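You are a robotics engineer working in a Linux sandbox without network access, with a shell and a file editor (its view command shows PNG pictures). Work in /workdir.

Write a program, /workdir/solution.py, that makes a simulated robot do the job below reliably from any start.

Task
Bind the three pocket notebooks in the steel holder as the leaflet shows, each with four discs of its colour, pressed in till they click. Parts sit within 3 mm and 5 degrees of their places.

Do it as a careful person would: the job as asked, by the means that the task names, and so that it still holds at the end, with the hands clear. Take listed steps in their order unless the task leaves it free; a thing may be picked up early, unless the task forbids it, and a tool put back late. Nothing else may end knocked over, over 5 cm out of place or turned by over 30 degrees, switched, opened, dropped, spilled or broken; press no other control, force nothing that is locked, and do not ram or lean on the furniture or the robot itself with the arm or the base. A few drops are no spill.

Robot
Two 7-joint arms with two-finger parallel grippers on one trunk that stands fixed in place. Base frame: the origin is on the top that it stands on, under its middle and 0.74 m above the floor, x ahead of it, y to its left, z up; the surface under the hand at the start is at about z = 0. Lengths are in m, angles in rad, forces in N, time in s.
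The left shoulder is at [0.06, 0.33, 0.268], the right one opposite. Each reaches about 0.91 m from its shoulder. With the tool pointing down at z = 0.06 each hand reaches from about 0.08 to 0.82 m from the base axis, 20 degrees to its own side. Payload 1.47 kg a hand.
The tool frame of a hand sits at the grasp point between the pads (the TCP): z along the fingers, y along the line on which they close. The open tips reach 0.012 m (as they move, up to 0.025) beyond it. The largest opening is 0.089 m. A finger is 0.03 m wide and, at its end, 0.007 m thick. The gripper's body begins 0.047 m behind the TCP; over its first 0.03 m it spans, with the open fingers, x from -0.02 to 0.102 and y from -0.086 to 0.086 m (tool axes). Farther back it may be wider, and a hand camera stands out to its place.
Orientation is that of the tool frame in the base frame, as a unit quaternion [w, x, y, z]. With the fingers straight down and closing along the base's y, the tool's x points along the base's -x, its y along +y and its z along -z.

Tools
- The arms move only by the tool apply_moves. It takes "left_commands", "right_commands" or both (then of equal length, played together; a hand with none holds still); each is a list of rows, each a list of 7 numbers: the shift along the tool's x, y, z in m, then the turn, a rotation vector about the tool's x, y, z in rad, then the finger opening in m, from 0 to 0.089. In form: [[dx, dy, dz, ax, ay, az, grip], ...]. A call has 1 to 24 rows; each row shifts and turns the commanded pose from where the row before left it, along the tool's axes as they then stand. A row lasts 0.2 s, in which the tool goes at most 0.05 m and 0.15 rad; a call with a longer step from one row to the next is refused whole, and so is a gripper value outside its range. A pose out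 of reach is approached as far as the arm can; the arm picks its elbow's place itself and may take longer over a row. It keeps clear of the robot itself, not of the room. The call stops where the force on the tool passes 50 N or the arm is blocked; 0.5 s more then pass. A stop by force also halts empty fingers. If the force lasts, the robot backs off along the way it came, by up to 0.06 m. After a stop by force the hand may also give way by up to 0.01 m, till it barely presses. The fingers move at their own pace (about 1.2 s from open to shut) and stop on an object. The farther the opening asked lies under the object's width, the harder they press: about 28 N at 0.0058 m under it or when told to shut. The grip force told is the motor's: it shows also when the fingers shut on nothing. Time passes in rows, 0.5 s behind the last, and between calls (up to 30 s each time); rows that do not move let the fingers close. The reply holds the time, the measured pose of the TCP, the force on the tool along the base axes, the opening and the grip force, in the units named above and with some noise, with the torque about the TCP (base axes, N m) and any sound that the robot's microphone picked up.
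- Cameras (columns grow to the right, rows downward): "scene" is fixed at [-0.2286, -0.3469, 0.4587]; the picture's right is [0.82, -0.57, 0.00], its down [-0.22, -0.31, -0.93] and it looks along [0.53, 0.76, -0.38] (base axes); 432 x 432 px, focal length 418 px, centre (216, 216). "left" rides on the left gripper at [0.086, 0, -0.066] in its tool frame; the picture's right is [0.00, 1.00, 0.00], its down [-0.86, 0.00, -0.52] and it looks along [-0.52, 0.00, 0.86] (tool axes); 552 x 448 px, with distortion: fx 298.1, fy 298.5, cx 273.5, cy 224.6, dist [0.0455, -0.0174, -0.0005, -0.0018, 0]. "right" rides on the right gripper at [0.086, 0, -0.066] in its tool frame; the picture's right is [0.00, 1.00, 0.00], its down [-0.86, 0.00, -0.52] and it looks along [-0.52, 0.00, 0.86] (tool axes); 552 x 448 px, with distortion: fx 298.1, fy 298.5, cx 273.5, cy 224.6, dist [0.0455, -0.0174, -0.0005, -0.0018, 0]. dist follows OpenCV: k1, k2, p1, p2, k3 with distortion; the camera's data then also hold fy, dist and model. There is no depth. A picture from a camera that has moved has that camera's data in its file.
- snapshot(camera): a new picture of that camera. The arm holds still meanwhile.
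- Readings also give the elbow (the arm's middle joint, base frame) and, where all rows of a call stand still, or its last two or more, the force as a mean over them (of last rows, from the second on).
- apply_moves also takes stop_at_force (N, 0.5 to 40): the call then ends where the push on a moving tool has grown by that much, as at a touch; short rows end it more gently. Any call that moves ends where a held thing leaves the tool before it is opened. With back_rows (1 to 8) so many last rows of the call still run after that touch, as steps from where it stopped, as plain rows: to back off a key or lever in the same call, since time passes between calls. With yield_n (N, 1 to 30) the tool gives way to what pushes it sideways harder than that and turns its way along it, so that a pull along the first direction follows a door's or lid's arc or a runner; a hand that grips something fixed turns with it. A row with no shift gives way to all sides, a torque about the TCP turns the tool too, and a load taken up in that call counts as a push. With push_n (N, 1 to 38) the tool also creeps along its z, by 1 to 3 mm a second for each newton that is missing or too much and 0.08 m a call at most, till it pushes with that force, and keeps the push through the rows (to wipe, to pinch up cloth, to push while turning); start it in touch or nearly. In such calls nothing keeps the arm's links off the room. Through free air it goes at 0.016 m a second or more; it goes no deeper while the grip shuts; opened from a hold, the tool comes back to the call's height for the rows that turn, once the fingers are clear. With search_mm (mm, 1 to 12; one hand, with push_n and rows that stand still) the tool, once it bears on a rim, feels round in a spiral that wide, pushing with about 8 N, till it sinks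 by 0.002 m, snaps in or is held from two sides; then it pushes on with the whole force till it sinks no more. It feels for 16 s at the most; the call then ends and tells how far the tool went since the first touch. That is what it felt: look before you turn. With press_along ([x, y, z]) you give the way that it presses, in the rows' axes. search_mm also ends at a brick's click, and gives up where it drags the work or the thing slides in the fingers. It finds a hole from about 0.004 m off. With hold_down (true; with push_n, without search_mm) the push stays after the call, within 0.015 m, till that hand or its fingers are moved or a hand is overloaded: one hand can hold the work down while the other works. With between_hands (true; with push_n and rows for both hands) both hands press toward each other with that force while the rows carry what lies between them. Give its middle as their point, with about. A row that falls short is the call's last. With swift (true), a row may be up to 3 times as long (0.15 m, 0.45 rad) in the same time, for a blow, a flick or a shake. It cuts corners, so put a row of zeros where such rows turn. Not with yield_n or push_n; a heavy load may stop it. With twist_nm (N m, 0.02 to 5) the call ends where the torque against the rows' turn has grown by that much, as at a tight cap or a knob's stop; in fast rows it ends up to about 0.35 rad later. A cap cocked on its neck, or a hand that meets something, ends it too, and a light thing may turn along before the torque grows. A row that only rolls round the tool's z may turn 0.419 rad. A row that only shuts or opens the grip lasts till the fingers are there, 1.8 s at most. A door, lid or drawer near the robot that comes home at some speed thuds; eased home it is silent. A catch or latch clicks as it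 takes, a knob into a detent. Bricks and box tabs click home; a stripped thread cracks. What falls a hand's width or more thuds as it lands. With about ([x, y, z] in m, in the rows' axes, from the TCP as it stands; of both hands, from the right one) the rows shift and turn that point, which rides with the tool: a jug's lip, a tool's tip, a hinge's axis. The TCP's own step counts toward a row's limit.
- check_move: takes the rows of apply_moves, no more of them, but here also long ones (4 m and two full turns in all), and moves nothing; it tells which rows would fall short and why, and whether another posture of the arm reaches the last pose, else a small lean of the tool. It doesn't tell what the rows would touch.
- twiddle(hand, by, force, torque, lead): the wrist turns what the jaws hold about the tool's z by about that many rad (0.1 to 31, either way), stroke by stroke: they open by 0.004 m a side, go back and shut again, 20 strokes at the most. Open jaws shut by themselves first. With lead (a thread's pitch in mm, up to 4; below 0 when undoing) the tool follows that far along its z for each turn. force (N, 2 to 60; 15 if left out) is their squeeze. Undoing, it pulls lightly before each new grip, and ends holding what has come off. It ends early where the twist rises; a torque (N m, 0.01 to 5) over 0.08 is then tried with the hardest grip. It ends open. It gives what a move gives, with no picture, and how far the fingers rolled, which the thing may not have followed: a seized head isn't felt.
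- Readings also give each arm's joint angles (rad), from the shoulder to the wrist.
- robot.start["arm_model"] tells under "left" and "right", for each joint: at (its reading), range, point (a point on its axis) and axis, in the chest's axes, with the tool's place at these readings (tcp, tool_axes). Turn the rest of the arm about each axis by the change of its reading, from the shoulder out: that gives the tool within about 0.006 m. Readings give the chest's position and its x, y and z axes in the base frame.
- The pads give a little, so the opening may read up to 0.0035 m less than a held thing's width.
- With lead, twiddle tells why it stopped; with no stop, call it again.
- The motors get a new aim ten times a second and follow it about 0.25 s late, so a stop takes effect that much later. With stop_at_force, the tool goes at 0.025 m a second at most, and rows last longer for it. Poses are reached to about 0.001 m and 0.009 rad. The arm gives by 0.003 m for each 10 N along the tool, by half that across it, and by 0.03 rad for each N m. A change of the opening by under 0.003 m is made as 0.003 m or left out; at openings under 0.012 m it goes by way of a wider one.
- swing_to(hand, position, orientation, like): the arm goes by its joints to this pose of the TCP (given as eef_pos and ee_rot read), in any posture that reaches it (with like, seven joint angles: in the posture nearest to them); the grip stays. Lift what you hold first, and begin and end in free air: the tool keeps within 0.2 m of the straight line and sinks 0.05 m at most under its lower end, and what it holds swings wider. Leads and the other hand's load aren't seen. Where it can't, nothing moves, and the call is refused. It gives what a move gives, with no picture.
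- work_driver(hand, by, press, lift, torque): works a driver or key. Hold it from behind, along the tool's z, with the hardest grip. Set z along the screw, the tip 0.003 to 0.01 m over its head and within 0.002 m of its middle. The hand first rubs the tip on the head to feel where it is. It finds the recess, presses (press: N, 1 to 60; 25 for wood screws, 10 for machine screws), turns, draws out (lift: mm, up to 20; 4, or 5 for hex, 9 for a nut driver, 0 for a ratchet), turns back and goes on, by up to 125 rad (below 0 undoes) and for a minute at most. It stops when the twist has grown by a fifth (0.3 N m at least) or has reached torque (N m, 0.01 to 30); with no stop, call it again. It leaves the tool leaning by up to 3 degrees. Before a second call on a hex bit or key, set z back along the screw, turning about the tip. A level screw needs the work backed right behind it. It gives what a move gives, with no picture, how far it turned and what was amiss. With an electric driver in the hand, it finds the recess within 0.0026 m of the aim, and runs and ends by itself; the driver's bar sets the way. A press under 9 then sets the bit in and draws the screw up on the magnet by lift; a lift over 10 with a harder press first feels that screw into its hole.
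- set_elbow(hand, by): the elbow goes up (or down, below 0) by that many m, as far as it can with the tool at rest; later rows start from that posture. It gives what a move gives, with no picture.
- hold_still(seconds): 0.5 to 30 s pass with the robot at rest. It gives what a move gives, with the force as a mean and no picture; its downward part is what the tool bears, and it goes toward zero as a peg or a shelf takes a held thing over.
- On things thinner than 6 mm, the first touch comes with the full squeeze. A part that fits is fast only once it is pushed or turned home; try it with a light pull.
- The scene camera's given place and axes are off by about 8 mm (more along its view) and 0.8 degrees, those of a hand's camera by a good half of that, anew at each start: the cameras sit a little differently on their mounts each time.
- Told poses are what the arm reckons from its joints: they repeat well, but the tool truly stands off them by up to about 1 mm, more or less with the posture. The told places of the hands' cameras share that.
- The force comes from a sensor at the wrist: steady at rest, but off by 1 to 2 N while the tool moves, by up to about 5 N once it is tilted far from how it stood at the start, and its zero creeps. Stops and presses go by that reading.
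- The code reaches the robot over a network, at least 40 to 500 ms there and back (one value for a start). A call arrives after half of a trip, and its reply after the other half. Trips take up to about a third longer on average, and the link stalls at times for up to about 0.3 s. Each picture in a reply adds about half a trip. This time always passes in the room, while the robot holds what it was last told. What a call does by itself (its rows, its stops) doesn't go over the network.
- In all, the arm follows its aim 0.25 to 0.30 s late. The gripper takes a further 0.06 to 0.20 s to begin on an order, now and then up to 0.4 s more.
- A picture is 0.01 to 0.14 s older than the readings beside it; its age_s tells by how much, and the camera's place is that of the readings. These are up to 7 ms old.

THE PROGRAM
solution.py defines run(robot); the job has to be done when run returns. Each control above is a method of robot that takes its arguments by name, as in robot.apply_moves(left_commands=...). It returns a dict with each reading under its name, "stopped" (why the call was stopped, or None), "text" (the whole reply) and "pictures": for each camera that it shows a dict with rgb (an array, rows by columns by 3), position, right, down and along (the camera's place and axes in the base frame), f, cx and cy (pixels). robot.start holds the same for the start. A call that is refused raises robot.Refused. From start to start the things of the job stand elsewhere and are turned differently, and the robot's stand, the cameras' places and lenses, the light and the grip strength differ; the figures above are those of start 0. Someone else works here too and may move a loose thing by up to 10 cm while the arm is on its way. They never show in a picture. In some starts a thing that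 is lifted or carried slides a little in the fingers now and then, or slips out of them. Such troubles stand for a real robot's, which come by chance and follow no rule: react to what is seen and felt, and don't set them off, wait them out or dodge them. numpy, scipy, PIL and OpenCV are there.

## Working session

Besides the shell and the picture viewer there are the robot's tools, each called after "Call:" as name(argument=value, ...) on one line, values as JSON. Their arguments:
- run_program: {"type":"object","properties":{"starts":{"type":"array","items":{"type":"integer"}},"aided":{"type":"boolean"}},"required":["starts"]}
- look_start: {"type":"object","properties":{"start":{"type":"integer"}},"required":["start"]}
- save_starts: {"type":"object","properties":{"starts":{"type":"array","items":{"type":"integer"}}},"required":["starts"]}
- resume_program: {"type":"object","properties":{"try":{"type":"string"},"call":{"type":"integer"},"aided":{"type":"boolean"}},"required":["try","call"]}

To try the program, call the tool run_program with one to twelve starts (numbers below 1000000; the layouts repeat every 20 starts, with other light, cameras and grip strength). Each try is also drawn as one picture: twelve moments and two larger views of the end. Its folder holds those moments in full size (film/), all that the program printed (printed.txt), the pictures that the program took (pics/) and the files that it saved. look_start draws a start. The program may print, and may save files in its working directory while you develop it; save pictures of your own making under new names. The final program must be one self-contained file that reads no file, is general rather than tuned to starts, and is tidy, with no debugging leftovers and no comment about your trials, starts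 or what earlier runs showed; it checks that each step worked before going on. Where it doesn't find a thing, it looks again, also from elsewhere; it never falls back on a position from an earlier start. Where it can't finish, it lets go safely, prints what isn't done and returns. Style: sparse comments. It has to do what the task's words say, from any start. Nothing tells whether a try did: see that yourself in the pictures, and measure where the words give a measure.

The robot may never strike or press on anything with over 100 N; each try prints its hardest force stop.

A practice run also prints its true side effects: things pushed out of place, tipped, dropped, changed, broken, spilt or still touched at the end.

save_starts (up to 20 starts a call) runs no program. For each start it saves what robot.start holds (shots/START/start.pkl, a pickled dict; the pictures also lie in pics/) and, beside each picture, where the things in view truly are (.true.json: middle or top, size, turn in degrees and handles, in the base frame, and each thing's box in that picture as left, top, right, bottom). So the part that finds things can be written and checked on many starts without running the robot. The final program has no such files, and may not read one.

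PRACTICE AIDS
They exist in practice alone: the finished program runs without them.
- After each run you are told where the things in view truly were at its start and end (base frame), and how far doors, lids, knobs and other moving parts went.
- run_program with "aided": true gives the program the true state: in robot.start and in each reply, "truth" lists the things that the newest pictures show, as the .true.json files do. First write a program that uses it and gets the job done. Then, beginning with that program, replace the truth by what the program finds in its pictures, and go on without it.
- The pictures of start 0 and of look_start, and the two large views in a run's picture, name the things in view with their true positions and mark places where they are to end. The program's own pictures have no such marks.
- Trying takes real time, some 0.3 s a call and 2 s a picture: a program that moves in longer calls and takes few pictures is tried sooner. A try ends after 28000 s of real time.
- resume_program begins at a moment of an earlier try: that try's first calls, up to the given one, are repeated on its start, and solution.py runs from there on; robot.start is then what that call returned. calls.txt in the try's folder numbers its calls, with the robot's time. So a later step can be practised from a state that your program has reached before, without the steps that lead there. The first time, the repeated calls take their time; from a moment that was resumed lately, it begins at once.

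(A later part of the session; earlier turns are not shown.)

```bash
cd /workdir/dev; cat p3_vis.py
```

```text
# ---------------------------------------------------------------- shapes of the parts
# A notebook's frame: middle of its punched edge, x across the covers, y along the edge, z up.
# A disc's frame: its middle, y along its axle.

BOOK_HALF = np.array([0.0055, 0.0525])
BOOK_CORNERS = box(*np.outer(BOOK_HALF, (-1, 1)), (0, -0.074))
SLOTS = 0.0254 * np.array([-1.5, -0.5, 0.5, 1.5])
RACKED_TOP, HELD_TOP = 0.086, 0.082
DISC_RADIUS, DISC_HALF, DISC_SEATED = 0.014, 0.0025, 0.0055
DISC_CORNERS = box(*np.outer([DISC_RADIUS, DISC_HALF, DISC_RADIUS], (-1, 1)))
DISC_CROWN = np.array([[0, 0, .011], [.005, 0, .009], [-.005, 0, .009], [0, 0, .006]])
TRAY_HALF, TRAY_TOP, TRAY_RAILS = np.array([0.088, 0.075]), 0.012, 0.019
TRAY_SEATS = np.array([(0.062 * i, 0.038 * j, 0.026) for i in (-1, 0, 1) for j in (-1.5, -0.5, 0.5, 1.5)])
POCKETS = dict(zip(COLOURS, (-0.065, 0.0, 0.065)))
PLATE_HALF, PLATE_TOP, RIM_TOP = np.array([0.095, 0.077]), 0.0085, 0.038


def outline(points, tangents, normals):
    return np.stack(np.broadcast_arrays(points, tangents, normals), axis=1).astype(float)


def side(a, b, normal, count):
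    return outline(np.linspace(a, b, count), unit(np.subtract(b, a)), normal)


def rectangle(middle, half_x, half_y, along_x, along_y):
    sides = []
    for s in (-1, 1):
        for across, along, half, count in ((X * s * half_x, Y, half_y, along_y), (Y * s * half_y, X, half_x, along_x)):
            reach = along * half * (1 - 1 / (count + 0.5))
            sides.append(side(middle + across - reach, middle + across + reach, unit(across), count))
    return np.concatenate(sides)


def ring(count):
    angle = np.arange(count) * 2 * np.pi / count
    return np.c_[np.cos(angle), np.sin(angle), np.zeros(count)]


def dots(colour):
    return np.concatenate([outline([POCKETS[colour], y, PLATE_TOP] + 0.006 * ring(12), np.cross(Z, ring(12)), ring(12))
                           for y in (-0.068, 0.068)])


RIMS = np.concatenate([shape for x in POCKETS.values() for s in (-1, 1) for shape in (
    rectangle(np.array([x + s * 0.00968, 0, RIM_TOP]), 0.0012, 0.058, 0, 10),
    rectangle(np.array([x, s * 0.0569, RIM_TOP]), 0.005, 0.0012, 4, 0))])
HOLDER_EDGES = [(RIMS, 'white')] + [(dots(colour), colour) for colour in COLOURS]
PAGE_BLOCKS = np.r_[-BOOK_HALF[1], (SLOTS[:, None] + [-0.0018, 0.0018]).ravel(), BOOK_HALF[1]].reshape(-1, 2)
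PAGES = np.concatenate([rectangle(Y * (a + b) / 2, 0.0048, (b - a) / 2, 3, 4) for a, b in PAGE_BLOCKS])
BOOK_EDGES = [(PAGES, 'white')]


def finger_edges(opening):
    tip, sides = tip_reach(opening), []
    for s in (-1, 1):
        def at(x, y, z):
            return np.array([x, s * (opening / 2 + y), tip - z])
        sides += [side(at(.01625, .00695, .006), at(.01625, .00695, .016), s * Y, 5),
                  side(at(.0083, .0139, .021), at(.0083, .0139, .036), s * Y, 6),
                  side(at(-.0144, 0, .007), at(-.0144, 0, .032), -s * Y, 8),
                  side(at(-.01, 0, 0), at(.01, 0, 0), -s * Y, 6),
                  side(at(.01625, .0035, .0012), at(.01625, .0055, .0012), Z, 4)]
    return np.concatenate(sides)


def disc_edges(eye):
    """The silhouette of a disc's rounded rim, seen from a point in its frame."""
    ray = unit(-eye)
    wide = unit(np.cross(ray, Y) + 1e-6 * X)
    narrow = np.cross(ray, wide)
    squash = max(abs(ray[1]), 0.02)
    flat = np.r_[ring(24) * [squash, 1, 0], ring(14)]
    normals = unit(flat[:, :1] * wide + flat[:, 1:2] * narrow)
    points = (DISC_RADIUS - DISC_HALF) * unit(normals * [1, 0, 1]) + DISC_HALF * normals
    return outline(points, np.cross(ray, normals), normals)


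# ---------------------------------------------------------------- vision

class View:
    def __init__(self, picture, arm):
        self.arm, self.opening = arm, arm.read('opening')
        axes = np.array([picture['right'], picture['down'], picture['along']], float).T
        self.told = frame(picture['position'], Rotation.from_matrix(axes).as_matrix())
        self.lens = np.array([[picture['f'], 0, picture['cx']], [0, picture.get('fy', picture['f']), picture['cy']],
                              [0, 0, 1.0]])
        self.distortion = np.array(picture.get('dist', np.zeros(5)), float)
        rgb = np.asarray(picture['rgb'], np.float32)
        r, g, b = np.moveaxis((rgb / 255) ** 2.2, 2, 0)
        self.light = {'white': np.minimum(np.minimum(r, g), b), 'dark': -(r + g + b) / 3, 'wood': r - g,
                      'red': r - 1.8 * g, 'yellow': g - 2 * b, 'blue': (b - r).clip(0)}
        self.chroma = {'red': r - 2.3 * g + 1.3 * np.minimum(g, b), 'yellow': np.minimum(r, g) - 2.2 * b, 'blue': b - g}
        self.brightness = np.maximum(np.maximum(r, g), b) + 0.01
        r, g, b = np.moveaxis(cv2.GaussianBlur(rgb, (0, 0), 0.6), 2, 0)
        top, low = np.maximum(np.maximum(r, g), b) + 12, np.minimum(np.minimum(r, g), b)

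        def ramp(value, start, full):
            return ((value / top - start) / (full - start)).clip(0, 1)

        self.kinds = {'red': ramp(np.minimum(r - 1.6 * g + 0.6 * b, r - b), 0.22, 0.42),
                      'yellow': ramp(np.minimum(2 * g - r - b, r - b), 0.2, 0.36),
                      'blue': ramp(np.minimum(b - g, b - 1.5 * r + 0.3 * g), 0.15, 0.3),
                      'wood': ramp(np.minimum(3 * (r - g) + 20, r - b), 0.08, 0.25),
                      'grey': ramp(np.maximum(2.5 * (g - (r + b) / 2), 0.7 * abs(r - b)), 0.26, 0.14),
                      'pale': np.log(low + 25)}
        self.kinds['vivid'] = sum(self.kinds[colour] for colour in COLOURS)
        self.hidden = []
        self.hide()

    @property
    def camera(self):
        return self.told @ nudge(self.arm.camera_error)

    @property
    def tool(self):
        return self.told @ inverse(self.arm.mount)

    def pixels(self, points):
        x, y = np.moveaxis(points[..., :2] / points[..., 2:].clip(1e-3), -1, 0).clip(-1.3, 1.3)
        k1, k2, p1, p2, k3 = self.distortion
        r = x * x + y * y
        gain = 1 + r * (k1 + r * (k2 + r * k3))
        bent = np.stack([x * gain + 2 * p1 * x * y + p2 * (r + 2 * x * x),
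                         y * gain + 2 * p2 * x * y + p1 * (r + 2 * y * y)], axis=-1)
        return bent * np.diag(self.lens)[:2] + self.lens[:2, 2]

    def project(self, points):
        return self.pixels(carry(inverse(self.camera), points))

    def on_plane(self, pixels, z):
        flat = cv2.undistortPoints(np.array(pixels, float).reshape(-1, 1, 2), self.lens, self.distortion)[:, 0]
        camera = self.camera
        rays = np.c_[flat, np.ones(len(flat))] @ camera[:3, :3].T
        return camera[:3, 3] + rays * (z - camera[2, 3]) / np.minimum(rays[:, 2:], -1e-3)

    def hide(self, things=()):
        """Masks what the fingers cover, and the things whose corners are given."""
        self.hidden += things
        to_camera = inverse(self.arm.mount @ nudge(self.arm.camera_error))
        tip, y = tip_reach(self.opening), self.opening / 2
        finger = [box((-.0145, .0164), (y, y + .007), (tip, tip - .04)),
                  box((-.008, .0085), (y + .002, y + .014), (tip - .016, tip - .05)),
                  np.r_[box((-.016, .016), (y + .002, y + .02), (tip - .04,)),
                        box((-.016, .016), (y + .002, y + .052), (-.05,))],
                  box((-.025, .026), (0, .045), (-.052, -.06))]
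        covered = [self.pixels(carry(to_camera, shape * [1, s, 1])) for shape in finger for s in (-1, 1)]
        covered += map(self.project, self.hidden)
        self.free = np.pad(np.ones(np.subtract(self.light['dark'].shape, 6), np.float32), 3)
        for pixels in covered:
            hull = cv2.convexHull(pixels.round().astype(np.int32))
            cv2.fillConvexPoly(self.free, hull, 0)
            cv2.polylines(self.free, [hull], True, 0, 6)

    def sample(self, kind, points):
        """The values of a kind at those of the points that are in sight."""
        pixels = self.project(points)
        return look_up(self.kinds[kind], pixels)[look_up(self.free, pixels) > 0.9]

    def share(self, kind, points):
        values = self.sample(kind, points)
        return values.mean() if len(values) else np.nan

    def edges(self, to_camera, shape, channel, reach):
        """Where the picture shows each point of an outline, searched across the outline."""
        here, ahead, outside = (self.pixels(carry(to_camera, shape[:, 0] + 1e-4 * step))
                                for step in (0, shape[:, 1], shape[:, 2]))
        along = unit(ahead - here)
        across = along[:, ::-1] * [1, -1]
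        across *= np.sign(((outside - here) * across).sum(1))[:, None]
        steps = np.arange(-reach - 3, reach + 3.01, 0.25)
        grid = here[:, None, None] + across[:, None, None] * steps[:, None, None] + \
            along[:, None, None] * np.array([[-1.0], [0], [1]])
        slope = -4 * ndimage.gaussian_filter1d(look_up(self.light[channel], grid).mean(2), 3, order=1)[:, 12:-12]
        level = 0.01 - look_up(self.light['dark'], grid).mean((1, 2))
        steps = steps[12:-12]
        peaks = (slope[:, 1:-1] >= slope[:, :-2]) & (slope[:, 1:-1] > slope[:, 2:])
        best = 1 + (peaks * slope[:, 1:-1] * (1 - 0.5 * (steps[1:-1] / reach) ** 2)).argmax(1)
        a, b, c = (slope[np.arange(len(best)), best + k] for k in (-1, 0, 1))
        offset = steps[best] + 0.125 * ((a - c) / np.minimum(a - 2 * b + c, -1e-9)).clip(-1, 1)
        sight = look_up(np.ones_like(self.free) if channel == 'dark' else self.free, here) > 0.9
        return here + across * offset[:, None], across, sight & (b >= np.maximum(a, c)) & (b > 0.04 * level), sight


def look_up(image, pixels):
    return ndimage.map_coordinates(image, [pixels[..., 1], pixels[..., 0]], order=1)


def fit(tracks, spread, reaches=(8, 4, 2)):
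    """Fits outlines to pictures. A track is (view, outline, channel, function: unknowns -> frame in the camera).

    Gives the unknowns, the share of the points in sight that lie on an edge, and their number."""
    spread = np.array(spread, float)
    x = np.zeros(len(spread))
    for reach in reaches:
        found = [view.edges(place(x * spread), shape, channel, reach) for view, shape, channel, place in tracks]

        def errors(x):
            return np.concatenate([((view.pixels(carry(place(x * spread), shape[ok, 0])) - at[ok]) * across[ok]).sum(1)
                                   for (view, shape, _, place), (at, across, ok, _) in zip(tracks, found)])

        def cost(x):
            e = errors(x) / (0.2 * reach)
            return np.r_[np.sign(e) * np.sqrt(np.log1p(e * e)), x]

        x = least_squares(cost, x, max_nfev=15, xtol=1e-4, ftol=1e-4).x
    good = (abs(errors(x)) < 1.2).sum()
    return x * spread, good / max(sum(sight.sum() for *_, sight in found), 1), good


def refine(view, pose, shapes, spread, reaches=(8, 4, 2)):
    """Corrects a pose by a shift and turn in its own axes; zeros in spread stay fixed."""
    free = np.eye(6)[np.nonzero(spread)]
    seen = inverse(view.camera) @ pose
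    tracks = [(view, shape, channel, lambda x: seen @ nudge(x @ free)) for shape, channel in shapes]
    x, share, count = fit(tracks, free @ spread, reaches)
    return pose @ nudge(x @ free), share if count >= 8 else 0.0


def search(view, pattern, yaws, count, apart=0.03):
    """The best level poses of a pattern of (kind, points, weight) in a picture."""
    cell, pad = 0.0025, 56
    xs, ys = np.arange(0.0, 0.56, cell), view.camera[1, 3] + np.arange(-0.36, 0.36, cell)
    layers = []
    for kind, points, weight in pattern:
        pixels = view.project(np.stack(np.meshgrid(xs, ys, points[0, 2], indexing='ij'), -1)[:, :, 0])
        sight = look_up(view.free, pixels) > 0.9
        values = cv2.GaussianBlur(look_up(view.kinds[kind], pixels), (0, 0), 0.7) * weight
        unseen = np.percentile(values[sight], 20) if sight.any() else 0
        layers.append(np.pad(np.where(sight, values, unseen), pad, constant_values=unseen) / len(points))
    best, best_yaw = np.full((len(xs), len(ys)), -np.inf, np.float32), np.zeros((len(xs), len(ys)))
    for yaw in yaws:
        score = np.zeros_like(best)
        for layer, (_, points, _) in zip(layers, pattern):
            for i, j, _ in (pad + points @ turn(2, yaw).T / cell).round().astype(int):
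                score += layer[i:i + len(xs), j:j + len(ys)]
        best_yaw[score > best] = yaw
        best = np.maximum(best, score)
    for _ in range(count):
        i, j = np.unravel_index(best.argmax(), best.shape)
        best[np.hypot(xs[:, None] - xs[i], ys - ys[j]) < apart] = -np.inf
        yield frame((xs[i], ys[j], 0), turn(2, best_yaw[i, j]))


LEVEL = np.array([0.01, 0.01, 0, 0, 0, 0.1])
HALF_TURN = np.radians(np.arange(-90, 90, 4))


def calibrate(arm, views, holder=None):
    """Finds how the camera truly sits, from the open fingers and, if given, from the holder."""
    mount = arm.mount
    if holder is None:
        shape = finger_edges(views[0].opening)
        steps = np.arange(-0.0105, 0.011, 0.0015)
        shifts = box(steps, steps, 2 * steps)
        inside, outside = (carry(inverse(mount), shape[:, 0] + s * 0.0012 * shape[:, 2]) - shifts[:, None] for s in (-1, 1))
        contrast = sum((look_up(view.kinds['pale'], view.pixels(outside)) -
                        look_up(view.kinds['pale'], view.pixels(inside))).clip(-0.3, 0.3).mean(1) for view in views)
        arm.camera_error = np.r_[shifts[contrast.argmax()], 0, 0, 0]
    guess = arm.camera_error * [1, 1, 1, 0, 0, 0]
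    tracks = [(view, finger_edges(view.opening), 'dark', lambda x: inverse(mount @ nudge(guess + x[:6]))) for view in views]
    if holder is not None:
        tracks += [(view, shape, channel, lambda x, told=view.told:
                    inverse(told @ nudge(guess + x[:6])) @ holder @ shift(*x[6:8]) @ spin(2, x[8]))
                   for view in views for shape, channel in HOLDER_EDGES]
    x, share, _ = fit(tracks, [.005, .005, .008, .004, .004, .004, .01, .01, .05], (8, 5, 3, 2))
    arm.camera_error = guess + x[:6]
    for view in views:
        view.hide()
    return (None if holder is None else holder @ shift(*x[6:8]) @ spin(2, x[8])), share


def find_holder(view):
    pattern = [(colour, box([x], (-0.068, 0.068), [PLATE_TOP]), 0.5) for colour, x in POCKETS.items()]
    pattern += [('grey', box((-.088, -.04, -.025, .025, .04, .088), np.linspace(-.07, .07, 5), [PLATE_TOP]), 2)]
    found = [refine(view, pose, HOLDER_EDGES, LEVEL, (5, 3, 2))
             for pose in search(view, pattern, np.r_[HALF_TURN, HALF_TURN + np.pi], 3, 0.01)]
    pose, share = max(found, key=lambda f: f[1])
    whole = len(view.sample('grey', carry(pose, RIMS[:, 0]))) / len(RIMS)
    return pose, share * whole


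def find_tray(view):
    middle = Z * TRAY_TOP
    pattern = [('wood', rectangle(middle, *(TRAY_HALF - 0.005), 8, 8)[:, 0], 1),
               ('wood', rectangle(middle, *(TRAY_HALF + 0.007), 8, 8)[:, 0], -1),
               ('wood', box((-0.031, 0.031), np.linspace(-0.06, 0.06, 5), [TRAY_TOP]), 0.3),
               ('vivid', TRAY_SEATS + 0.005 * Z, 0.3)]
    shapes = [(rectangle(middle, *TRAY_HALF, 14, 14), 'wood')]
    found = []
    for pose in search(view, pattern, HALF_TURN, 2, 0.08):
        pose, _ = refine(view, pose, shapes, LEVEL, (6, 3))
        score = sum(weight * view.sample(kind, carry(pose, points)).sum() / len(points)
                    for kind, points, weight in pattern[:3])
        found.append((pose, score / 1.3))
    return max(found, key=lambda f: f[1])


def seat_colours(view, tray):
    """The colours of the discs that stand in the tray, by seat."""
    shares = np.nan_to_num([[view.share(colour, carry(tray, seat + DISC_CROWN)) for colour in COLOURS]
                            for seat in TRAY_SEATS])
    return {i: COLOURS[share.argmax()] for i, share in enumerate(shares) if share.max() > 0.45}


def find_disc(view, pose, colour, reach):
    """The level shift of a pose at which a disc's silhouette best covers its colour, and how well it does."""
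    steps = np.linspace(-reach, reach, 49)
    shifts = box(steps, steps, [0]) @ pose[:3, :3]
    shape = disc_edges(carry(inverse(pose), view.camera[:3, 3]))
    pixels = view.project(carry(pose, shifts[:, None, None] + shape[:, 0] + [[[-1e-3]], [[1e-3]]] * shape[:, 2]))
    inside, outside = np.moveaxis(look_up(view.kinds[colour], pixels), 1, 0)
    score = (inside - outside).mean(1)
    weight = np.exp(30 * (score - score.max()))
    return pose @ frame(weight @ shifts / weight.sum()), score.max()


def cover_share(view, book, colour):
    """How much of a notebook's cover has this colour; not a number where the cover is out of sight."""
    eye = carry(inverse(book), view.camera[:3, 3])
    if abs(unit(eye)[0]) < 0.15:
        return np.nan
    face = box([np.sign(eye[0]) * BOOK_HALF[0]], (-.035, -.022, .022, .035), (-.018, -.026, -.034))
    return view.share(colour, carry(book, face))


def wrong_cover(view, book, colour):
    """Yellow fades in the shade, so it is told by being neither red nor blue."""
    return any(cover_share(view, book, c) < 0.1 if c == colour else cover_share(view, book, c) > 0.6
               for c in ('red', 'blue'))


def find_books(view):
    along, top = np.linspace(-0.047, 0.047, 12), [RACKED_TOP]
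    pattern = [('pale', box((-0.002, 0.002), along, top), 1),
               ('pale', np.r_[box((-0.009, 0.009), along, top), box([0], (-.06, -.057, .057, .06), top)], -1)]
    for pose in search(view, pattern, HALF_TURN, 8, 0.04):
        tries = [refine(view, pose @ shift(0, y, RACKED_TOP), BOOK_EDGES, LEVEL, (5, 3, 2)) for y in (0, -.006, .006)]
        book, share = max(tries, key=lambda f: f[1])
        if share * len(view.sample('pale', carry(book, PAGES[:, 0]))) / len(PAGES) > 0.72:
            yield book


def patches(view, colour, size):
    """For each patch of a colour about that wide: its place near the table, and the planes of sight that touch it."""
    chroma = cv2.GaussianBlur(view.chroma[colour], (0, 0), 0.6) * view.free
    fine = cv2.resize(chroma - np.maximum(0.3 * view.brightness, 0.2 * cv2.dilate(chroma, None, iterations=3)), None, fx=3, fy=3)
    eye = view.camera[:3, 3]
    for contour in cv2.findContours(np.uint8(fine > 0), cv2.RETR_EXTERNAL, cv2.CHAIN_APPROX_SIMPLE)[0]:
        hull = view.on_plane((cv2.convexHull(contour) - 1) / 3, 0.015)
        middle, radius = cv2.minEnclosingCircle(np.float32(hull[:, :2]))
        if len(hull) > 5 and 0.7 < 2 * radius / size < 1.35:
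            planes = unit(np.cross(hull - eye, np.roll(hull, 1, axis=0) - eye))
            planes *= np.sign(planes @ (eye - hull.mean(0)))[:, None]
            walk = np.cumsum(length(hull - np.roll(hull, 1, axis=0)))
            planes = planes[np.searchsorted(walk, walk[-1] * np.arange(40) / 40)]
            yield np.array([*middle, 0.015]), np.c_[planes, planes @ eye]


def fit_patches(planes, place, reach, slack):
    """The pose, z along its upward normal, at which a flat part touches the planes, and the share that it touches.

    reach tells how far the part extends along directions given in its own axes."""
    def errors(x):
        pose = nudge(x)
        return (planes[:, :3] @ pose[:3, 3] - planes[:, 3] + reach(planes[:, :3] @ pose[:3, :3]) ) / slack + 0.5

    turns = np.r_[np.outer(np.arange(-2, 2) * np.pi / 4, Z), 1.1 * ring(6)]
    x = min((least_squares(lambda x: np.r_[2 * errors(x), x[3:5]], np.r_[place, start], loss='cauchy',
                           x_scale=[1, 1, 1, 50, 50, 50], max_nfev=60) for start in turns), key=lambda f: f.cost).x
    pose = nudge(x)
    return pose if pose[2, 2] > 0 else pose @ spin(0, np.pi), (abs(errors(x)) < 1).mean()


def disc_reach(directions):
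    return (DISC_RADIUS - DISC_HALF) * length(directions[:, :2]) + DISC_HALF
```

```bash
cd /workdir/dev; cat p4_table.py
```

```text
# ---------------------------------------------------------------- the table

Way = namedtuple('Way', 'cost arm posture pose opening')


def cheapest(ways):
    return sorted(filter(None, ways), key=lambda way: way[0])


def solid(pose, half_x, half_y, top):
    return inverse(frame((*pose[:2, 3], 0), turn(2, heading(pose)))), np.array([half_x, half_y, top])


class Table:
    """Knows where the things are, and how the hands get among them."""

    def __init__(self, robot):
        self.robot, self.state = robot, robot.start
        self.random = np.random.default_rng(0)
        self.arms = [Arm(self, name) for name in HANDS]
        hands = [arm.pose[1, 3] for arm in self.arms]
        self.room = [min(-0.5, min(hands) - 0.2), max(0.5, max(hands) + 0.2)]
        self.middle = np.mean(hands)
        self.holder = self.tray = None
        self.racked, self.seats, self.standing, self.fitted = {}, {}, set(), set()
        self.overviews, self.vacant, self.lost_at = [], [], None
        self.clicks = 0

    def call(self, tool, **arguments):
        reply = getattr(self.robot, tool)(**arguments)
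        if 'clock' in reply:
            self.state = reply
        self.clicks += any(sound in str(reply.get('heard')) for sound in ('snap', 'click'))
        return reply

    def pocket(self, colour):
        return self.holder @ shift(POCKETS[colour], 0, HELD_TOP)

    def slot(self, colour, number):
        return self.pocket(colour) @ shift(0, SLOTS[number], DISC_SEATED)

    def seat(self, number):
        return self.tray @ frame(TRAY_SEATS[number])

    def placed(self):
        """The corners of each part that is in the holder."""
        return ([carry(self.pocket(colour), BOOK_CORNERS) for colour in self.standing] +
                [carry(self.slot(*place), DISC_CORNERS) for place in self.fitted])

    # -------- room to move

    def leaflet_foot(self, y):
        foot = np.full(np.shape(y), 0.41 if self.holder is None else self.holder[0, 3] + 0.11)
        for pose, size in [(self.tray, 0.105)] + [(book, 0.04) for book in self.racked.values()]:
            if pose is not None:
                foot = np.maximum(foot, pose[0, 3] + size - (abs(y - pose[1, 3]) - 0.1).clip(0))
        return foot

    def solids(self):
        things = [solid(self.holder, 9, 9, 0), solid(self.holder, *PLATE_HALF, PLATE_TOP),
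                  solid(self.tray, *TRAY_HALF, TRAY_RAILS)]
        things += [solid(self.pocket(colour), 0.011, 0.058, RIM_TOP) for colour in COLOURS]
        things += [solid(book, *BOOK_HALF, book[2, 3])
                   for book in (*self.racked.values(), *map(self.pocket, self.standing))]
        discs = [self.seat(i) for i in self.seats] + [self.slot(*place) for place in self.fitted]
        return things + [solid(disc, 0.012, DISC_HALF, disc[2, 3] + DISC_RADIUS) for disc in discs]

    def gap(self, T, opening):
        balls = hand_balls(opening)
        return min((length((abs(carry(into @ T, balls[:, :3])) - half).clip(0)) - balls[:, 3]).min()
                   for into, half in self.solids())

    def way(self, arm, T, opening, rise):
        """How an arm comes down to a pose from above, if it can."""
        gap = self.gap(T, opening)
        if gap < 0.002:
            return None
        cost, postures = arm.plan([shift(z=rise) @ T, T], arm.joints)
        if not np.isfinite(cost):
            return None
        return Way(cost + 1.5 * np.arccos(min(-T[2, 2], 1)) + 400 * max(0.005 - gap, 0), arm, postures[0], T, opening)

    def approach(self, ways):
        for way in cheapest(ways)[:6]:
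            with suppress(NoWay):
                way.arm.travel(way.posture)
                if way.arm.reaches(way.pose):
                    return way
            dbg('shunned', way.arm.name, way.pose[:3, 3], way.posture, way.arm.clearance(way.posture))  #dev
            way.arm.shunned.append(way.posture)
        raise NoWay('no arm gets there')

    # -------- looking

    def look_at(self, point, distance, arms=None, slant=0.1, dislike=lambda yaw: 0):
        """A picture with the point in the part of the view that the fingers leave free."""
        options = []
        for arm, yaw, extra in itertools.product(arms or self.arms, np.arange(16) * np.pi / 8, (0, 0.2, -0.2)):
            axes = downward(yaw, 0.3 - slant - extra)
            eye = point + distance * turn(2, yaw) @ turn(1, -slant - extra) @ Z
            cost, q = arm.plan([frame(eye - axes @ arm.mount[:3, 3], axes)], arm.joints)
            if np.isfinite(cost) and arm.clearance(q)[0] > 0.012 and arm.lowest(q)[0] > CRUISE:
                options.append((cost + 2 * abs(extra) + dislike(yaw), arm, q[0]))
        for _, arm, q in cheapest(options)[:8]:
            with suppress(NoWay):
                arm.travel(q)
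                arm.set_grip(OPEN)
                return arm.look()
        raise NoWay('no camera gets there')

    def circle(self, point, distance, arms=None, slant=0.1, dislike=lambda yaw: 0):
        """Pictures of a point, each from another side."""
        yaws = []
        for _ in range(4):
            view = self.look_at(point, distance, arms, slant, lambda yaw: dislike(yaw) + sum(
                2 * max(np.cos(yaw - used) + 0.2, 0) ** 2 for used in yaws))
            yaws.append(heading(view.tool) + np.pi)
            yield view

    def scan(self, places):
        """The overviews that are still good, then new ones of these places."""
        yield from list(self.overviews)
        for x, y in places:
            try:
                view = self.look_at(np.array([x, np.clip(y, self.room[0] + 0.1, self.room[1] - 0.1), 0]), 0.4)
            except NoWay:
                continue
            self.overviews.append(view)
            yield view

    def beside_holder(self, way):
        return self.holder[:2, 3] + [1, way] * np.array(
            [(-0.04, 0.22), (-0.12, 0.2), (0, 0.35), (0.05, 0.2), (-0.12, 0.33), (-0.12, 0), (0, -0.25)])

    def survey_holder(self):
        for arm in self.arms:
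            share = calibrate(arm, [arm.look()])[1]  #dev
            dbg('fingers', share, arm.camera_error)  #dev
            #rel calibrate(arm, [arm.look()])
        for view in self.scan([(0.29, self.middle + y) for y in (0.08, -0.15, 0.3, -0.35, 0, 0.2, -0.25)]):
            holder, score = find_holder(view)
            dbg('find_holder', holder[:2, 3], score)  #dev
            if score > 0.6:
                self.holder = holder
                self.room = [min(self.room[0], holder[1, 3] - 0.52), max(self.room[1], holder[1, 3] + 0.52)]
                return self.choose_rests()
        raise Trouble('the holder is not found')

    def choose_rests(self):
        for arm in self.arms:
            outward = np.sign(arm.kin.shoulder[1]) * np.arange(0, 1.5, 0.1)
            options = [arm.plan([frame(arm.kin.shoulder + turn(2, a) @ [0.3, 0, 0.06], downward(a + np.pi))])
                       for a in outward]
            arm.rest = cheapest((cost - 0.5 * abs(a), q) for a, (cost, q) in zip(outward, options))[0][1][0]
        for arm in self.arms:
            arm.stays = False

    def survey_discs(self):
        for view in self.scan(self.beside_holder(-1)):
            tray, score = find_tray(view)
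            dbg('find_tray', tray[:2, 3], score)  #dev
            if score > 0.78:
                break
        else:
            raise Trouble('the disc tray is not found')
        self.tray, self.seats = tray, {}
        for view in itertools.islice(self.circle(tray[:3, 3], 0.27), 3):
            closer, score = find_tray(view)
            if score > 0.78:
                self.tray = facing(closer, tray)
            self.seats.update((i, colour) for i, colour in seat_colours(view, self.tray).items()
                              if all(length((self.seat(i) - seat)[:2, 3]) > 0.01 for seat in self.vacant))
            dbg('tray', self.tray[:2, 3], score, ''.join(self.seats.get(i, '-')[0] for i in range(12)))  #dev
            if len(self.seats) + len(self.fitted) >= len(TRAY_SEATS):
                break

    def survey_books(self):
        wanted = [colour for colour in COLOURS if colour not in self.standing]
        books = []
        for view in self.scan(self.beside_holder(1)):
            known = books + [self.pocket(colour) for colour in self.standing]
            books += [facing(book, self.holder) for book in find_books(view)
                      if all(length((book - other)[:2, 3]) > 0.03 for other in known)]
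            dbg('books', [b[:2, 3] for b in books])  #dev
            if len(books) >= len(wanted):
                break
        else:
            raise Trouble('not all notebooks are found standing')
        votes = np.zeros((len(books), len(wanted)))
        for view in self.circle(np.mean(books, axis=0)[:3, 3] - 0.02 * Z, 0.26, slant=0.55,
                                dislike=lambda yaw: 4 * np.sin(yaw - heading(books[0])) ** 2):
            votes += np.nan_to_num([[cover_share(view, book, colour) for colour in wanted] for book in books])
            columns, rows = linear_sum_assignment(-votes.T)
            dbg('votes', votes[rows].ravel())  #dev
            if (votes[rows, columns] < 0.4).sum() <= (len(books) == len(wanted)):
                self.racked = {colour: books[i] for colour, i in zip(wanted, rows)}
                return
        raise Trouble('the colours of the notebooks are not seen')

    def find_stray(self, colour, size, reach, slack):
        """Searches the table for a fallen part; gives its pose, z along its upward normal."""
        near = self.tray[:2, 3] if self.lost_at is None else self.lost_at
        tried = []
        self.overviews.clear()
        for overview in self.scan([near, self.holder[:2, 3], *self.beside_holder(-1)]):
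            overview.hide(self.placed())
            for _, place in cheapest((length(place[:2] - near), place) for place, _ in patches(overview, colour, size)):
                if place[0] > self.leaflet_foot(place[1]) + 0.05 or any(length(place - p) < 0.02 for p in tried):
                    continue
                tried.append(place)
                outlines = []
                with suppress(NoWay):
                    for view in self.circle(place, 0.22 + size, slant=0.35):
                        view.hide(self.placed())
                        outlines += [planes for _, planes in cheapest(
                            (length(p - place), planes) for p, planes in patches(view, colour, size)
                            if length(p - place) < size)[:1]]
                        if len(outlines) >= 3:
                            pose, share = fit_patches(np.concatenate(outlines), place, reach, slack)
                            print('stray', colour, pose[:3, 3], 'tilt %.0f share %.2f' % (np.degrees(np.arccos(pose[2, 2])), share), true_near(pose[:3, 3]))  #dev
                            if share > 0.75:
                                return pose
        raise Trouble(f'a {colour} part is not found')

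    def prepare(self, arm):
        """Measures the holder and an arm's camera against each other, from two sides."""
        views = []
        for view in () if arm.calibrated else self.circle(self.holder[:3, 3] + 0.02 * Z, 0.25, [arm]):
            view.hide(self.placed())
            views.append(view)
            if len(views) > 1:
                holder, share = calibrate(arm, views[-2:], self.holder)
                dbg('calibrated', arm.name, share, arm.camera_error, holder[:3, 3], heading(holder))  #dev
                if share > 0.6:
                    self.holder, arm.calibrated = holder, True
                    break
        if not arm.calibrated:
            raise Trouble('the holder is not seen clearly')
```

```bash
cd /workdir/dev; cat p5_job.py
```

```text
# ---------------------------------------------------------------- the job

BOOK_GAP, DISC_GAP, RIM_GAP = 0.028, 0.018, 0.038
BOOK_RISE, DISC_DEPTH, RIM_DEPTH, RIM_ASIDE = 0.11, 0.0255, 0.0205, 0.013
BOOK_GRASPS = [frame((0, end * along, -0.014 + 0.005 * abs(lean)), downward(end * np.pi / 2, lean)) @ shift(z=-0.006)
               for end in (1, -1) for lean, along in
               ((0, 0), (.25, .005), (-.25, 0), (.5, .015), (.5, .03), (.75, .03), (.9, .036), (1.05, .038))]
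BOOK_TRIES = 0.001 * np.array([(0, 0), (0, 4), (0, -4), (3, 0), (-3, 0), (0, 8), (0, -8)])


class Job(Table):
    def work(self):
        for survey in (self.survey_holder, self.survey_discs, self.survey_books):
            self.persist(survey)
        for colour in COLOURS:
            self.persist(self.stand_book, colour, survey=self.survey_books)
        for _ in range(2):
            for place in self.open_slots():
                with suppress(Trouble):
                    self.persist(self.fit_disc, *place, survey=self.survey_discs)
                self.free_hands()
            self.persist(self.inspect)
            if not self.open_slots():
                break

    def open_slots(self):
        return [place for place in itertools.product(COLOURS, range(len(SLOTS))) if place not in self.fitted]

    def persist(self, step, *arguments, survey=None):
        """Does a step; after a mishap it frees the hands, looks anew and tries again."""
        for attempt in range(6 if survey else 2):
            try:
                if attempt:
                    self.overviews.clear()
                    self.free_hands()
                    if survey:
                        survey()
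                return step(*arguments)
            except (Trouble, self.robot.Refused) as trouble:
                reason = str(trouble)
                print('setback:', reason)
                print('   at', step.__name__, arguments, '#%d' % self.robot.n, odd_things())  #dev
        raise Trouble(reason)

    def put_down(self, ways):
        way = self.approach(ways)
        way.arm.go(shift(z=0.03) @ way.pose)
        self.push_down(way.arm, way.pose, 2, 0.002)
        way.arm.set_grip(way.opening)

    def free_hands(self):
        """Puts back what a hand still holds, and lifts the hands."""
        for arm in sorted(self.arms, key=lambda arm: len(arm.load)):
            if len(arm.load) and arm.source.posture is not None:
                self.put_down([arm.source])
            elif len(arm.load):
                self.put_down(self.lay_ways(arm, arm.load[:, 2:].sum(1).max(), arm.source.opening))
            elif arm.grip == 0:
                arm.set_grip(arm.source.opening)
            arm.rise()

    def leave(self):
        with suppress(Trouble, self.robot.Refused):
            self.free_hands()
        for arm in self.arms:
            with suppress(Trouble, self.robot.Refused):
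                if len(arm.load):
                    arm.line(shift(z=-arm.lowest(arm.joints)[0]) @ arm.aim, 0.004, stop_at_force=3)
                    arm.set_grip(arm.source.opening)
                arm.rise()
                if not arm.stays:
                    arm.park()

    def grasp(self, way, width, step=0.004):
        arm = way.arm
        arm.line(way.pose, step, stop_at_force=4)
        if length((arm.pose - way.pose)[:3, 3]) > 0.008:
            raise Trouble('something is in the way of the fingers')
        arm.source = way
        if not -0.003 < arm.set_grip(0) - width < 0.0025:
            raise Trouble('the fingers missed the part')

    def push_down(self, arm, goal, force, step, steer=0.0):
        """Goes down through the goal till it clicks or pushes with that force; gives the height over the goal."""
        zero, clicks = arm.read('force')[2], self.clicks
        arm.line(shift(z=-0.002) @ goal, step, stop_at_force=3)
        for _ in range(20):
            if self.clicks > clicks or arm.read('force')[2] - zero > force or arm.pose[2, 3] < goal[2, 3] - 0.007:
                break
            arm.line(shift(*steer * (goal - arm.pose)[:2, 3], -0.0022) @ arm.aim, 0.0012)
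        return arm.pose[2, 3] - goal[2, 3]

    def inspect(self):
        """Looks the bound notebooks over; a disc that is not seen from any side counts as missing."""
        unseen = set(self.fitted)
        for view in self.circle(self.holder[:3, 3] + HELD_TOP * Z, 0.22):
            dbg('inspect', np.array([view.share(place[0], carry(self.slot(*place), DISC_CROWN)) for place in sorted(unseen)]).round(2))  #dev
            unseen = {place for place in unseen if not view.share(place[0], carry(self.slot(*place), DISC_CROWN)) > 0.3}
            if not unseen:
                break
        self.fitted -= unseen

    # -------- from hand to hand

    def meetings(self, giver, offsets):
        """Poses and postures in which the two hands stand at one of these offsets, the best first."""
        arms, options = (giver, giver.other), []
        for axes in Rotation.random(6000, self.random).as_matrix():
            T = frame(self.random.uniform((0.22, -0.15, 0.24), (0.38, 0.15, 0.36)), axes)
            poses = T, T @ offsets[self.random.integers(len(offsets))]
            if all(P[2, 2] < 0 and P[1, 2] * np.sign(arm.kin.shoulder[1]) < -0.2 for arm, P in zip(arms, poses)):
                costs, paths = zip(*(arm.plan([P @ shift(z=-0.12), P]) for arm, P in zip(arms, poses)))
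                if np.isfinite(sum(costs)):
                    a, b = (arm.kin.balls(path[1])[0] for arm, path in zip(arms, paths))
                    gaps = length(a[:, None] - b) - RADII[:, None] - RADII
                    gaps[TOOL, TOOL] = np.inf
                    if gaps.min() > 0.02:
                        options.append((sum(costs), poses, paths))
        return cheapest(options)

    def hand_over(self, giver, held, grasps, opening, width):
        """Passes a part to the other hand, which takes it in one of these grasps; gives its pose in that hand."""
        taker = giver.other
        taker.set_grip(opening)
        for _, (here, there), paths in self.meetings(giver, [held @ grasp for grasp in grasps])[:5]:
            dbg('meeting', _, here[:3, 3], here[:3, 2], there[:3, 2])  #dev
            try:
                giver.travel(paths[0][1])
                giver.stays = True
                taker.travel(paths[1][0])
                if taker.reaches(there):
                    break
            except NoWay:
                pass
            finally:
                giver.stays = False
        else:
            raise NoWay('the hands cannot meet')
        try:
            taker.go(there @ shift(z=-0.045), 0.015, settle=1)
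            taker.look()  #dev
            self.grasp(Way(0, taker, None, there, opening), width, 0.003)
        except Trouble:
            taker.set_grip(opening)
            taker.line(there @ shift(z=-0.12))
            raise
        held = inverse(taker.pose) @ giver.pose @ held
        taker.load = np.c_[carry(inverse(taker.pose) @ giver.pose, giver.load[:, :3]), giver.load[:, 3]]
        giver.set_grip(giver.source.opening)
        giver.go(here @ shift(z=-0.12), 0.015)
        return held

    def lay_ways(self, arm, height, opening):
        """Ways for a hand to come down to that height over a bare part of the table."""
        spots = [spot for spot in carry(self.holder, box(np.arange(-.14, .13, .03), np.arange(-.3, .05, .03), [0.02]))
                 if all(length((abs(carry(into, spot)) - half).clip(0)) > 0.03 for into, half in self.solids()[1:])]
        return [self.way(arm, frame((x, y, height), downward(yaw)), opening, CRUISE)
                for x, y, _ in spots for yaw in np.arange(4) * np.pi / 2]

    # -------- notebooks

    def book_ways(self, colour):
        pairs = []
        for arm, grasp in itertools.product(self.arms, BOOK_GRASPS):
            pick, place = (self.way(arm, at @ grasp, BOOK_GAP, BOOK_RISE)
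                           for at in (self.racked[colour], self.pocket(colour)))
            if pick and place:
                pairs.append((pick.cost + place.cost + 0.1 * length(pick.posture - place.posture), pick, place, grasp))
        if not pairs:
            raise NoWay(f'no arm reaches both the {colour} notebook and its pocket')
        return cheapest(pairs)[0][1:]

    def take_book(self, colour, pick, grasp):
        """Lifts a notebook out of the rack; gives its pose in the tool's frame."""
        arm, book = pick.arm, self.racked[colour]
        arm.set_grip(BOOK_GAP)
        self.approach([pick])
        arm.go(shift(z=0.048) @ pick.pose, settle=2)
        view = arm.look()
        seen, share = refine(view, book, BOOK_EDGES, LEVEL, (12, 6, 3, 2))
        dbg('racked', (inverse(book) @ seen)[:3, 3], heading(seen) - heading(book), [cover_share(view, other, c) for c, other in self.racked.items()], share)  #dev
        if share < 0.55 or any(wrong_cover(view, other, its_colour) for its_colour, other in self.racked.items()
                               if length((other - book)[:2, 3]) < 0.1):
            raise Trouble(f'the {colour} notebook is not where it was')
        self.grasp(pick._replace(pose=seen @ grasp), 2 * BOOK_HALF[0])
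        held = inverse(arm.pose) @ seen
        arm.load = np.c_[carry(held, BOOK_CORNERS), np.zeros(8)]
        arm.go(shift(z=0.02) @ arm.aim, 0.006)
        return held

    def stand_book(self, colour):
        pick, place, grasp = self.book_ways(colour)
        arm = pick.arm
        dbg('BOOK', colour, arm.name, pick.cost, place.cost, grasp[1, 3], np.arcsin(grasp[2, 0]))  #dev
        self.prepare(arm)
        held = self.take_book(colour, pick, grasp)
        self.approach([place])
        arm.go(shift(z=0.055) @ self.pocket(colour) @ inverse(held), settle=2)
        view = arm.look()
        seen, share = refine(view, view.tool @ held, BOOK_EDGES, [.001, .005, .005, .1, 0, 0], (16, 10, 5, 2))
        slide = inverse(view.tool @ held) @ seen
        dbg('in hand', slide[:3, 3], rotvec(slide), share, carry(view.tool @ held, -0.037 * Z), true_near(carry(seen, -0.037 * Z), 0.04))  #dev
        if share > 0.5 and (length(slide[:3, 3]) > 0.0035 or length(rotvec(slide)) > 0.045):
            held = held @ slide
            print('slid', colour, (slide[:3, 3] * 1e3).round(1), rotvec(slide)[0].round(3))  #dev
        view.hide([carry(seen, BOOK_CORNERS), *self.placed()])
        holder, share = refine(view, self.holder, HOLDER_EDGES, LEVEL / 5, (4, 2))
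        dbg('holder', holder[:3, 3] - self.holder[:3, 3], heading(holder), share)  #dev
        pocket = (holder if share > 0.5 else self.holder) @ shift(POCKETS[colour], 0, HELD_TOP)
        for x, y in BOOK_TRIES:
            goal = pocket @ shift(x, y) @ inverse(held)
            arm.go(shift(z=0.04) @ goal, settle=1)
            if self.push_down(arm, goal, 4, 0.002) < 0.008:
                break
            print('book high', colour, (arm.pose - goal)[2, 3].round(4))  #dev
            arm.line(shift(z=0.006) @ arm.pose)
        else:
            raise Trouble(f'the {colour} notebook does not enter its pocket')
        arm.line(shift(z=0.0005) @ arm.pose)
        arm.set_grip(BOOK_GAP)
        arm.go(shift(z=0.048) @ goal, settle=2)
        seen, share = refine(arm.look(), pocket, BOOK_EDGES, [.002, .002, .005, .03, 0, .03], (10, 5, 2))
        dbg('standing', (inverse(pocket) @ seen)[:3, 3], rotvec(inverse(pocket) @ seen), share)  #dev
        if share < 0.5 or length((seen - pocket)[:3, 3]) > 0.005:
            raise Trouble(f'the {colour} notebook does not stand in its pocket')
        self.standing.add(colour)
        del self.racked[colour]

    # -------- discs

    def disc_ways(self, arm, disc, held=None):
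        """Ways to take a standing disc or, given where one lies in the hand, to bring it there."""
        rise = CRUISE + DISC_RADIUS - disc[2, 3]
        return cheapest(self.way(arm, disc @ frame(rotation=downward(yaw, lean)) @ (
            shift(0.013 * lean, 0, -DISC_DEPTH) if held is None else frame(-held)), DISC_GAP, rise)
            for yaw in (0, np.pi) for lean in np.arange(-4, 6) * 0.15)

    def rim_ways(self, arms, disc, aside):
        """Ways to just above a lying disc, with its middle that far aside of the fingers' middle."""
        return cheapest(self.way(arm, disc @ spin(0, -np.pi / 2) @ frame(rotation=downward(yaw)) @
                                 shift(aside, 0, -RIM_DEPTH - 0.005), RIM_GAP, CRUISE - disc[2, 3])
                        for arm in arms for yaw in np.arange(36) * np.pi / 18)

    def disc_choices(self, discs, slot):
        """Each way to one of these standing discs for an arm that also reaches the slot, the best first."""
        options = []
        for arm in self.arms:
            places = self.disc_ways(arm, slot, DISC_DEPTH * Z)
            for disc in discs if places else ():
                for pick in self.disc_ways(arm, disc):
                    ahead = min(way.cost + 0.1 * length(way.posture - pick.posture) for way in places)
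                    options.append((pick.cost + ahead + 0.3 * (not arm.calibrated), disc, pick))
        return cheapest(options)

    def hover(self, pick, disc, colour):
        """Goes over a disc and looks; gives where it is, or None."""
        self.prepare(pick.arm)
        pick.arm.set_grip(pick.opening)
        self.approach([pick])
        pick.arm.go(shift(z=0.042) @ pick.pose, settle=2)
        seen, score = find_disc(pick.arm.look(), disc, colour, 0.008)
        dbg('seat', (inverse(disc) @ seen)[:3, 3], score, seen[:3, 3], true_near(seen[:3, 3]))  #dev
        return seen if score > 0.55 else None

    def lift_disc(self, pick, disc, width, step):
        """Gives the disc's middle in the tool's frame."""
        arm = pick.arm
        arm.go(pick.pose @ shift(z=-0.02))
        self.grasp(pick, width, step)
        self.seats = {i: colour for i, colour in self.seats.items() if length((self.seat(i) - disc)[:3, 3]) > 0.015}
        held = carry(inverse(arm.pose), disc[:3, 3]) * [1, 0, 1]
        arm.load = np.array([[*held, DISC_RADIUS]])
        arm.go(shift(z=0.012) @ arm.aim, 0.004)
        return held

    def take_disc(self, colour, slot):
        choices = self.disc_choices([self.seat(i) for i, c in self.seats.items() if c == colour], slot)
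        if not choices:
            return self.fetch_disc(colour, slot)
        _, disc, pick = choices[0]
        dbg('DISC', colour, pick.arm.name, pick.cost, np.arcsin(pick.pose[2, 0]))  #dev
        seen = self.hover(pick, disc, colour)
        if seen is None:
            self.vacant.append(disc)
            raise Trouble(f'the {colour} disc is not where it was')
        pick = pick._replace(pose=seen @ inverse(disc) @ pick.pose)
        return pick.arm, self.lift_disc(pick, seen, 2 * DISC_HALF, 0.004)

    def fetch_disc(self, colour, slot):
        """Picks up a fallen disc. One that lies is taken by its rim and passed to the other hand."""
        for arm in self.arms:
            self.prepare(arm)
        flat = self.find_stray(colour, 2 * DISC_RADIUS, disc_reach, 0.0007)
        disc = flat @ spin(2, np.arctan2(flat[2, 0], -flat[2, 1])) @ spin(0, np.pi / 2)
        givers = [arm for arm in self.arms if self.disc_ways(arm.other, slot, DISC_DEPTH * Z)]
        by_faces = [pick for _, _, pick in self.disc_choices([disc], slot)]
        by_rim = self.rim_ways(givers, disc, RIM_ASIDE)
        ways = by_faces or by_rim or cheapest(way for aside in (0, 0.01, -0.01)
                                              for way in self.rim_ways(self.arms, disc, aside))
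        print('ways', len(by_faces), len(by_rim), len(ways), [(w.arm.name, round(w.cost, 2)) for w in ways[:1]], '#%d' % self.robot.n)  #dev
        if not ways:
            raise NoWay(f'no hand gets at the fallen {colour} disc')
        pick, arm = ways[0], ways[0].arm
        seen = self.hover(pick, disc, colour)
        if seen is not None:
            pick, disc = pick._replace(pose=seen @ inverse(disc) @ pick.pose), seen
        if by_faces:
            return arm, self.lift_disc(pick, disc, 2 * DISC_HALF, 0.002)
        self.lift_disc(pick._replace(pose=pick.pose @ shift(z=0.0075)), disc, 2 * DISC_RADIUS, 0.0012)
        if by_rim:
            held = frame((-RIM_ASIDE, 0, RIM_DEPTH), np.c_[-Y, Z, -X])
            grasps = [frame(rotation=downward(yaw)) @ shift(z=-DISC_DEPTH - 0.001) for yaw in (0, np.pi)]
            return arm.other, self.hand_over(arm, held, grasps, DISC_GAP, 2 * DISC_HALF)[:3, 3] * [1, 0, 1]
        self.put_down(self.lay_ways(arm, RIM_DEPTH + 0.0075, RIM_GAP))
        self.lost_at = arm.pose[:2, 3]
        raise Trouble(f'the fallen {colour} disc had to be moved into the open')

    def press_disc(self, arm, slot, grasp):
        """Presses till it clicks. Stopped high, it tries further along the edge; else further across it."""
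        along, across = [0, 1.5, -1.5, 3, -3], [0, -3, 3, -6, 6]
        clicks = self.clicks
        while along and across:
            goal = slot @ shift(0.001 * across[0], 0.001 * along[0]) @ grasp
            arm.go(shift(z=0.02) @ goal)
            height = self.push_down(arm, goal, 17, 0.0012, steer=1.0)
            dbg('pushed', height, arm.read('force'))  #dev
            if self.clicks > clicks:
                return
            print('no click', round(height, 4), (arm.pose - goal)[:2, 3], true_near(slot[:3, 3]))  #dev
            arm.line(shift(z=0.02) @ goal)
            (along if height > 0.004 else across).pop(0)
        raise Trouble('the disc does not click in')

    def fit_disc(self, colour, number):
        arm, held = self.take_disc(colour, self.slot(colour, number))
        slot = self.slot(colour, number)
        grasp = inverse(slot) @ self.approach(self.disc_ways(arm, slot, held)).pose
        arm.go(shift(z=0.028) @ slot @ grasp, settle=2)
        book, share = refine(arm.look(), self.pocket(colour), BOOK_EDGES, LEVEL / 4, (6, 3, 2))
        dbg('in hand', carry(arm.pose, held), true_near(carry(arm.pose, held), 0.02))  #dev
        dbg('book', (book - self.pocket(colour))[:3, 3], share)  #dev
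        if share > 0.35:
            slot = book @ shift(0, SLOTS[number], DISC_SEATED)
        self.press_disc(arm, slot, grasp)
        self.fitted.add((colour, number))
        arm.load = NO_LOAD
        arm.line(shift(z=0.0005) @ arm.pose)
        arm.set_grip(DISC_GAP)
        arm.line(shift(z=0.04) @ arm.aim, settle=2)
        seen, score = find_disc(arm.look(), slot, colour, 0.004)  #dev
        dbg('after', (inverse(slot) @ seen)[:3, 3], score, true_near(slot[:3, 3]))  #dev
        #rel _, score = find_disc(arm.look(), slot, colour, 0.004)
        if score < 0.25:
            self.inspect()
        if (colour, number) not in self.fitted:
            raise Trouble(f'the {colour} disc did not stay in its slot')


def run(robot):
    job = Job(robot)
    try:
        job.work()
    except Trouble as trouble:
        print('stopped:', trouble)
    job.leave()
    undone = [f'{colour} notebook' for colour in COLOURS if colour not in job.standing]
    undone += [f'{colour} disc {number + 1}' for colour, number in job.open_slots()]
    print('not done: ' + ', '.join(undone) if undone else 'all three notebooks are bound')
```

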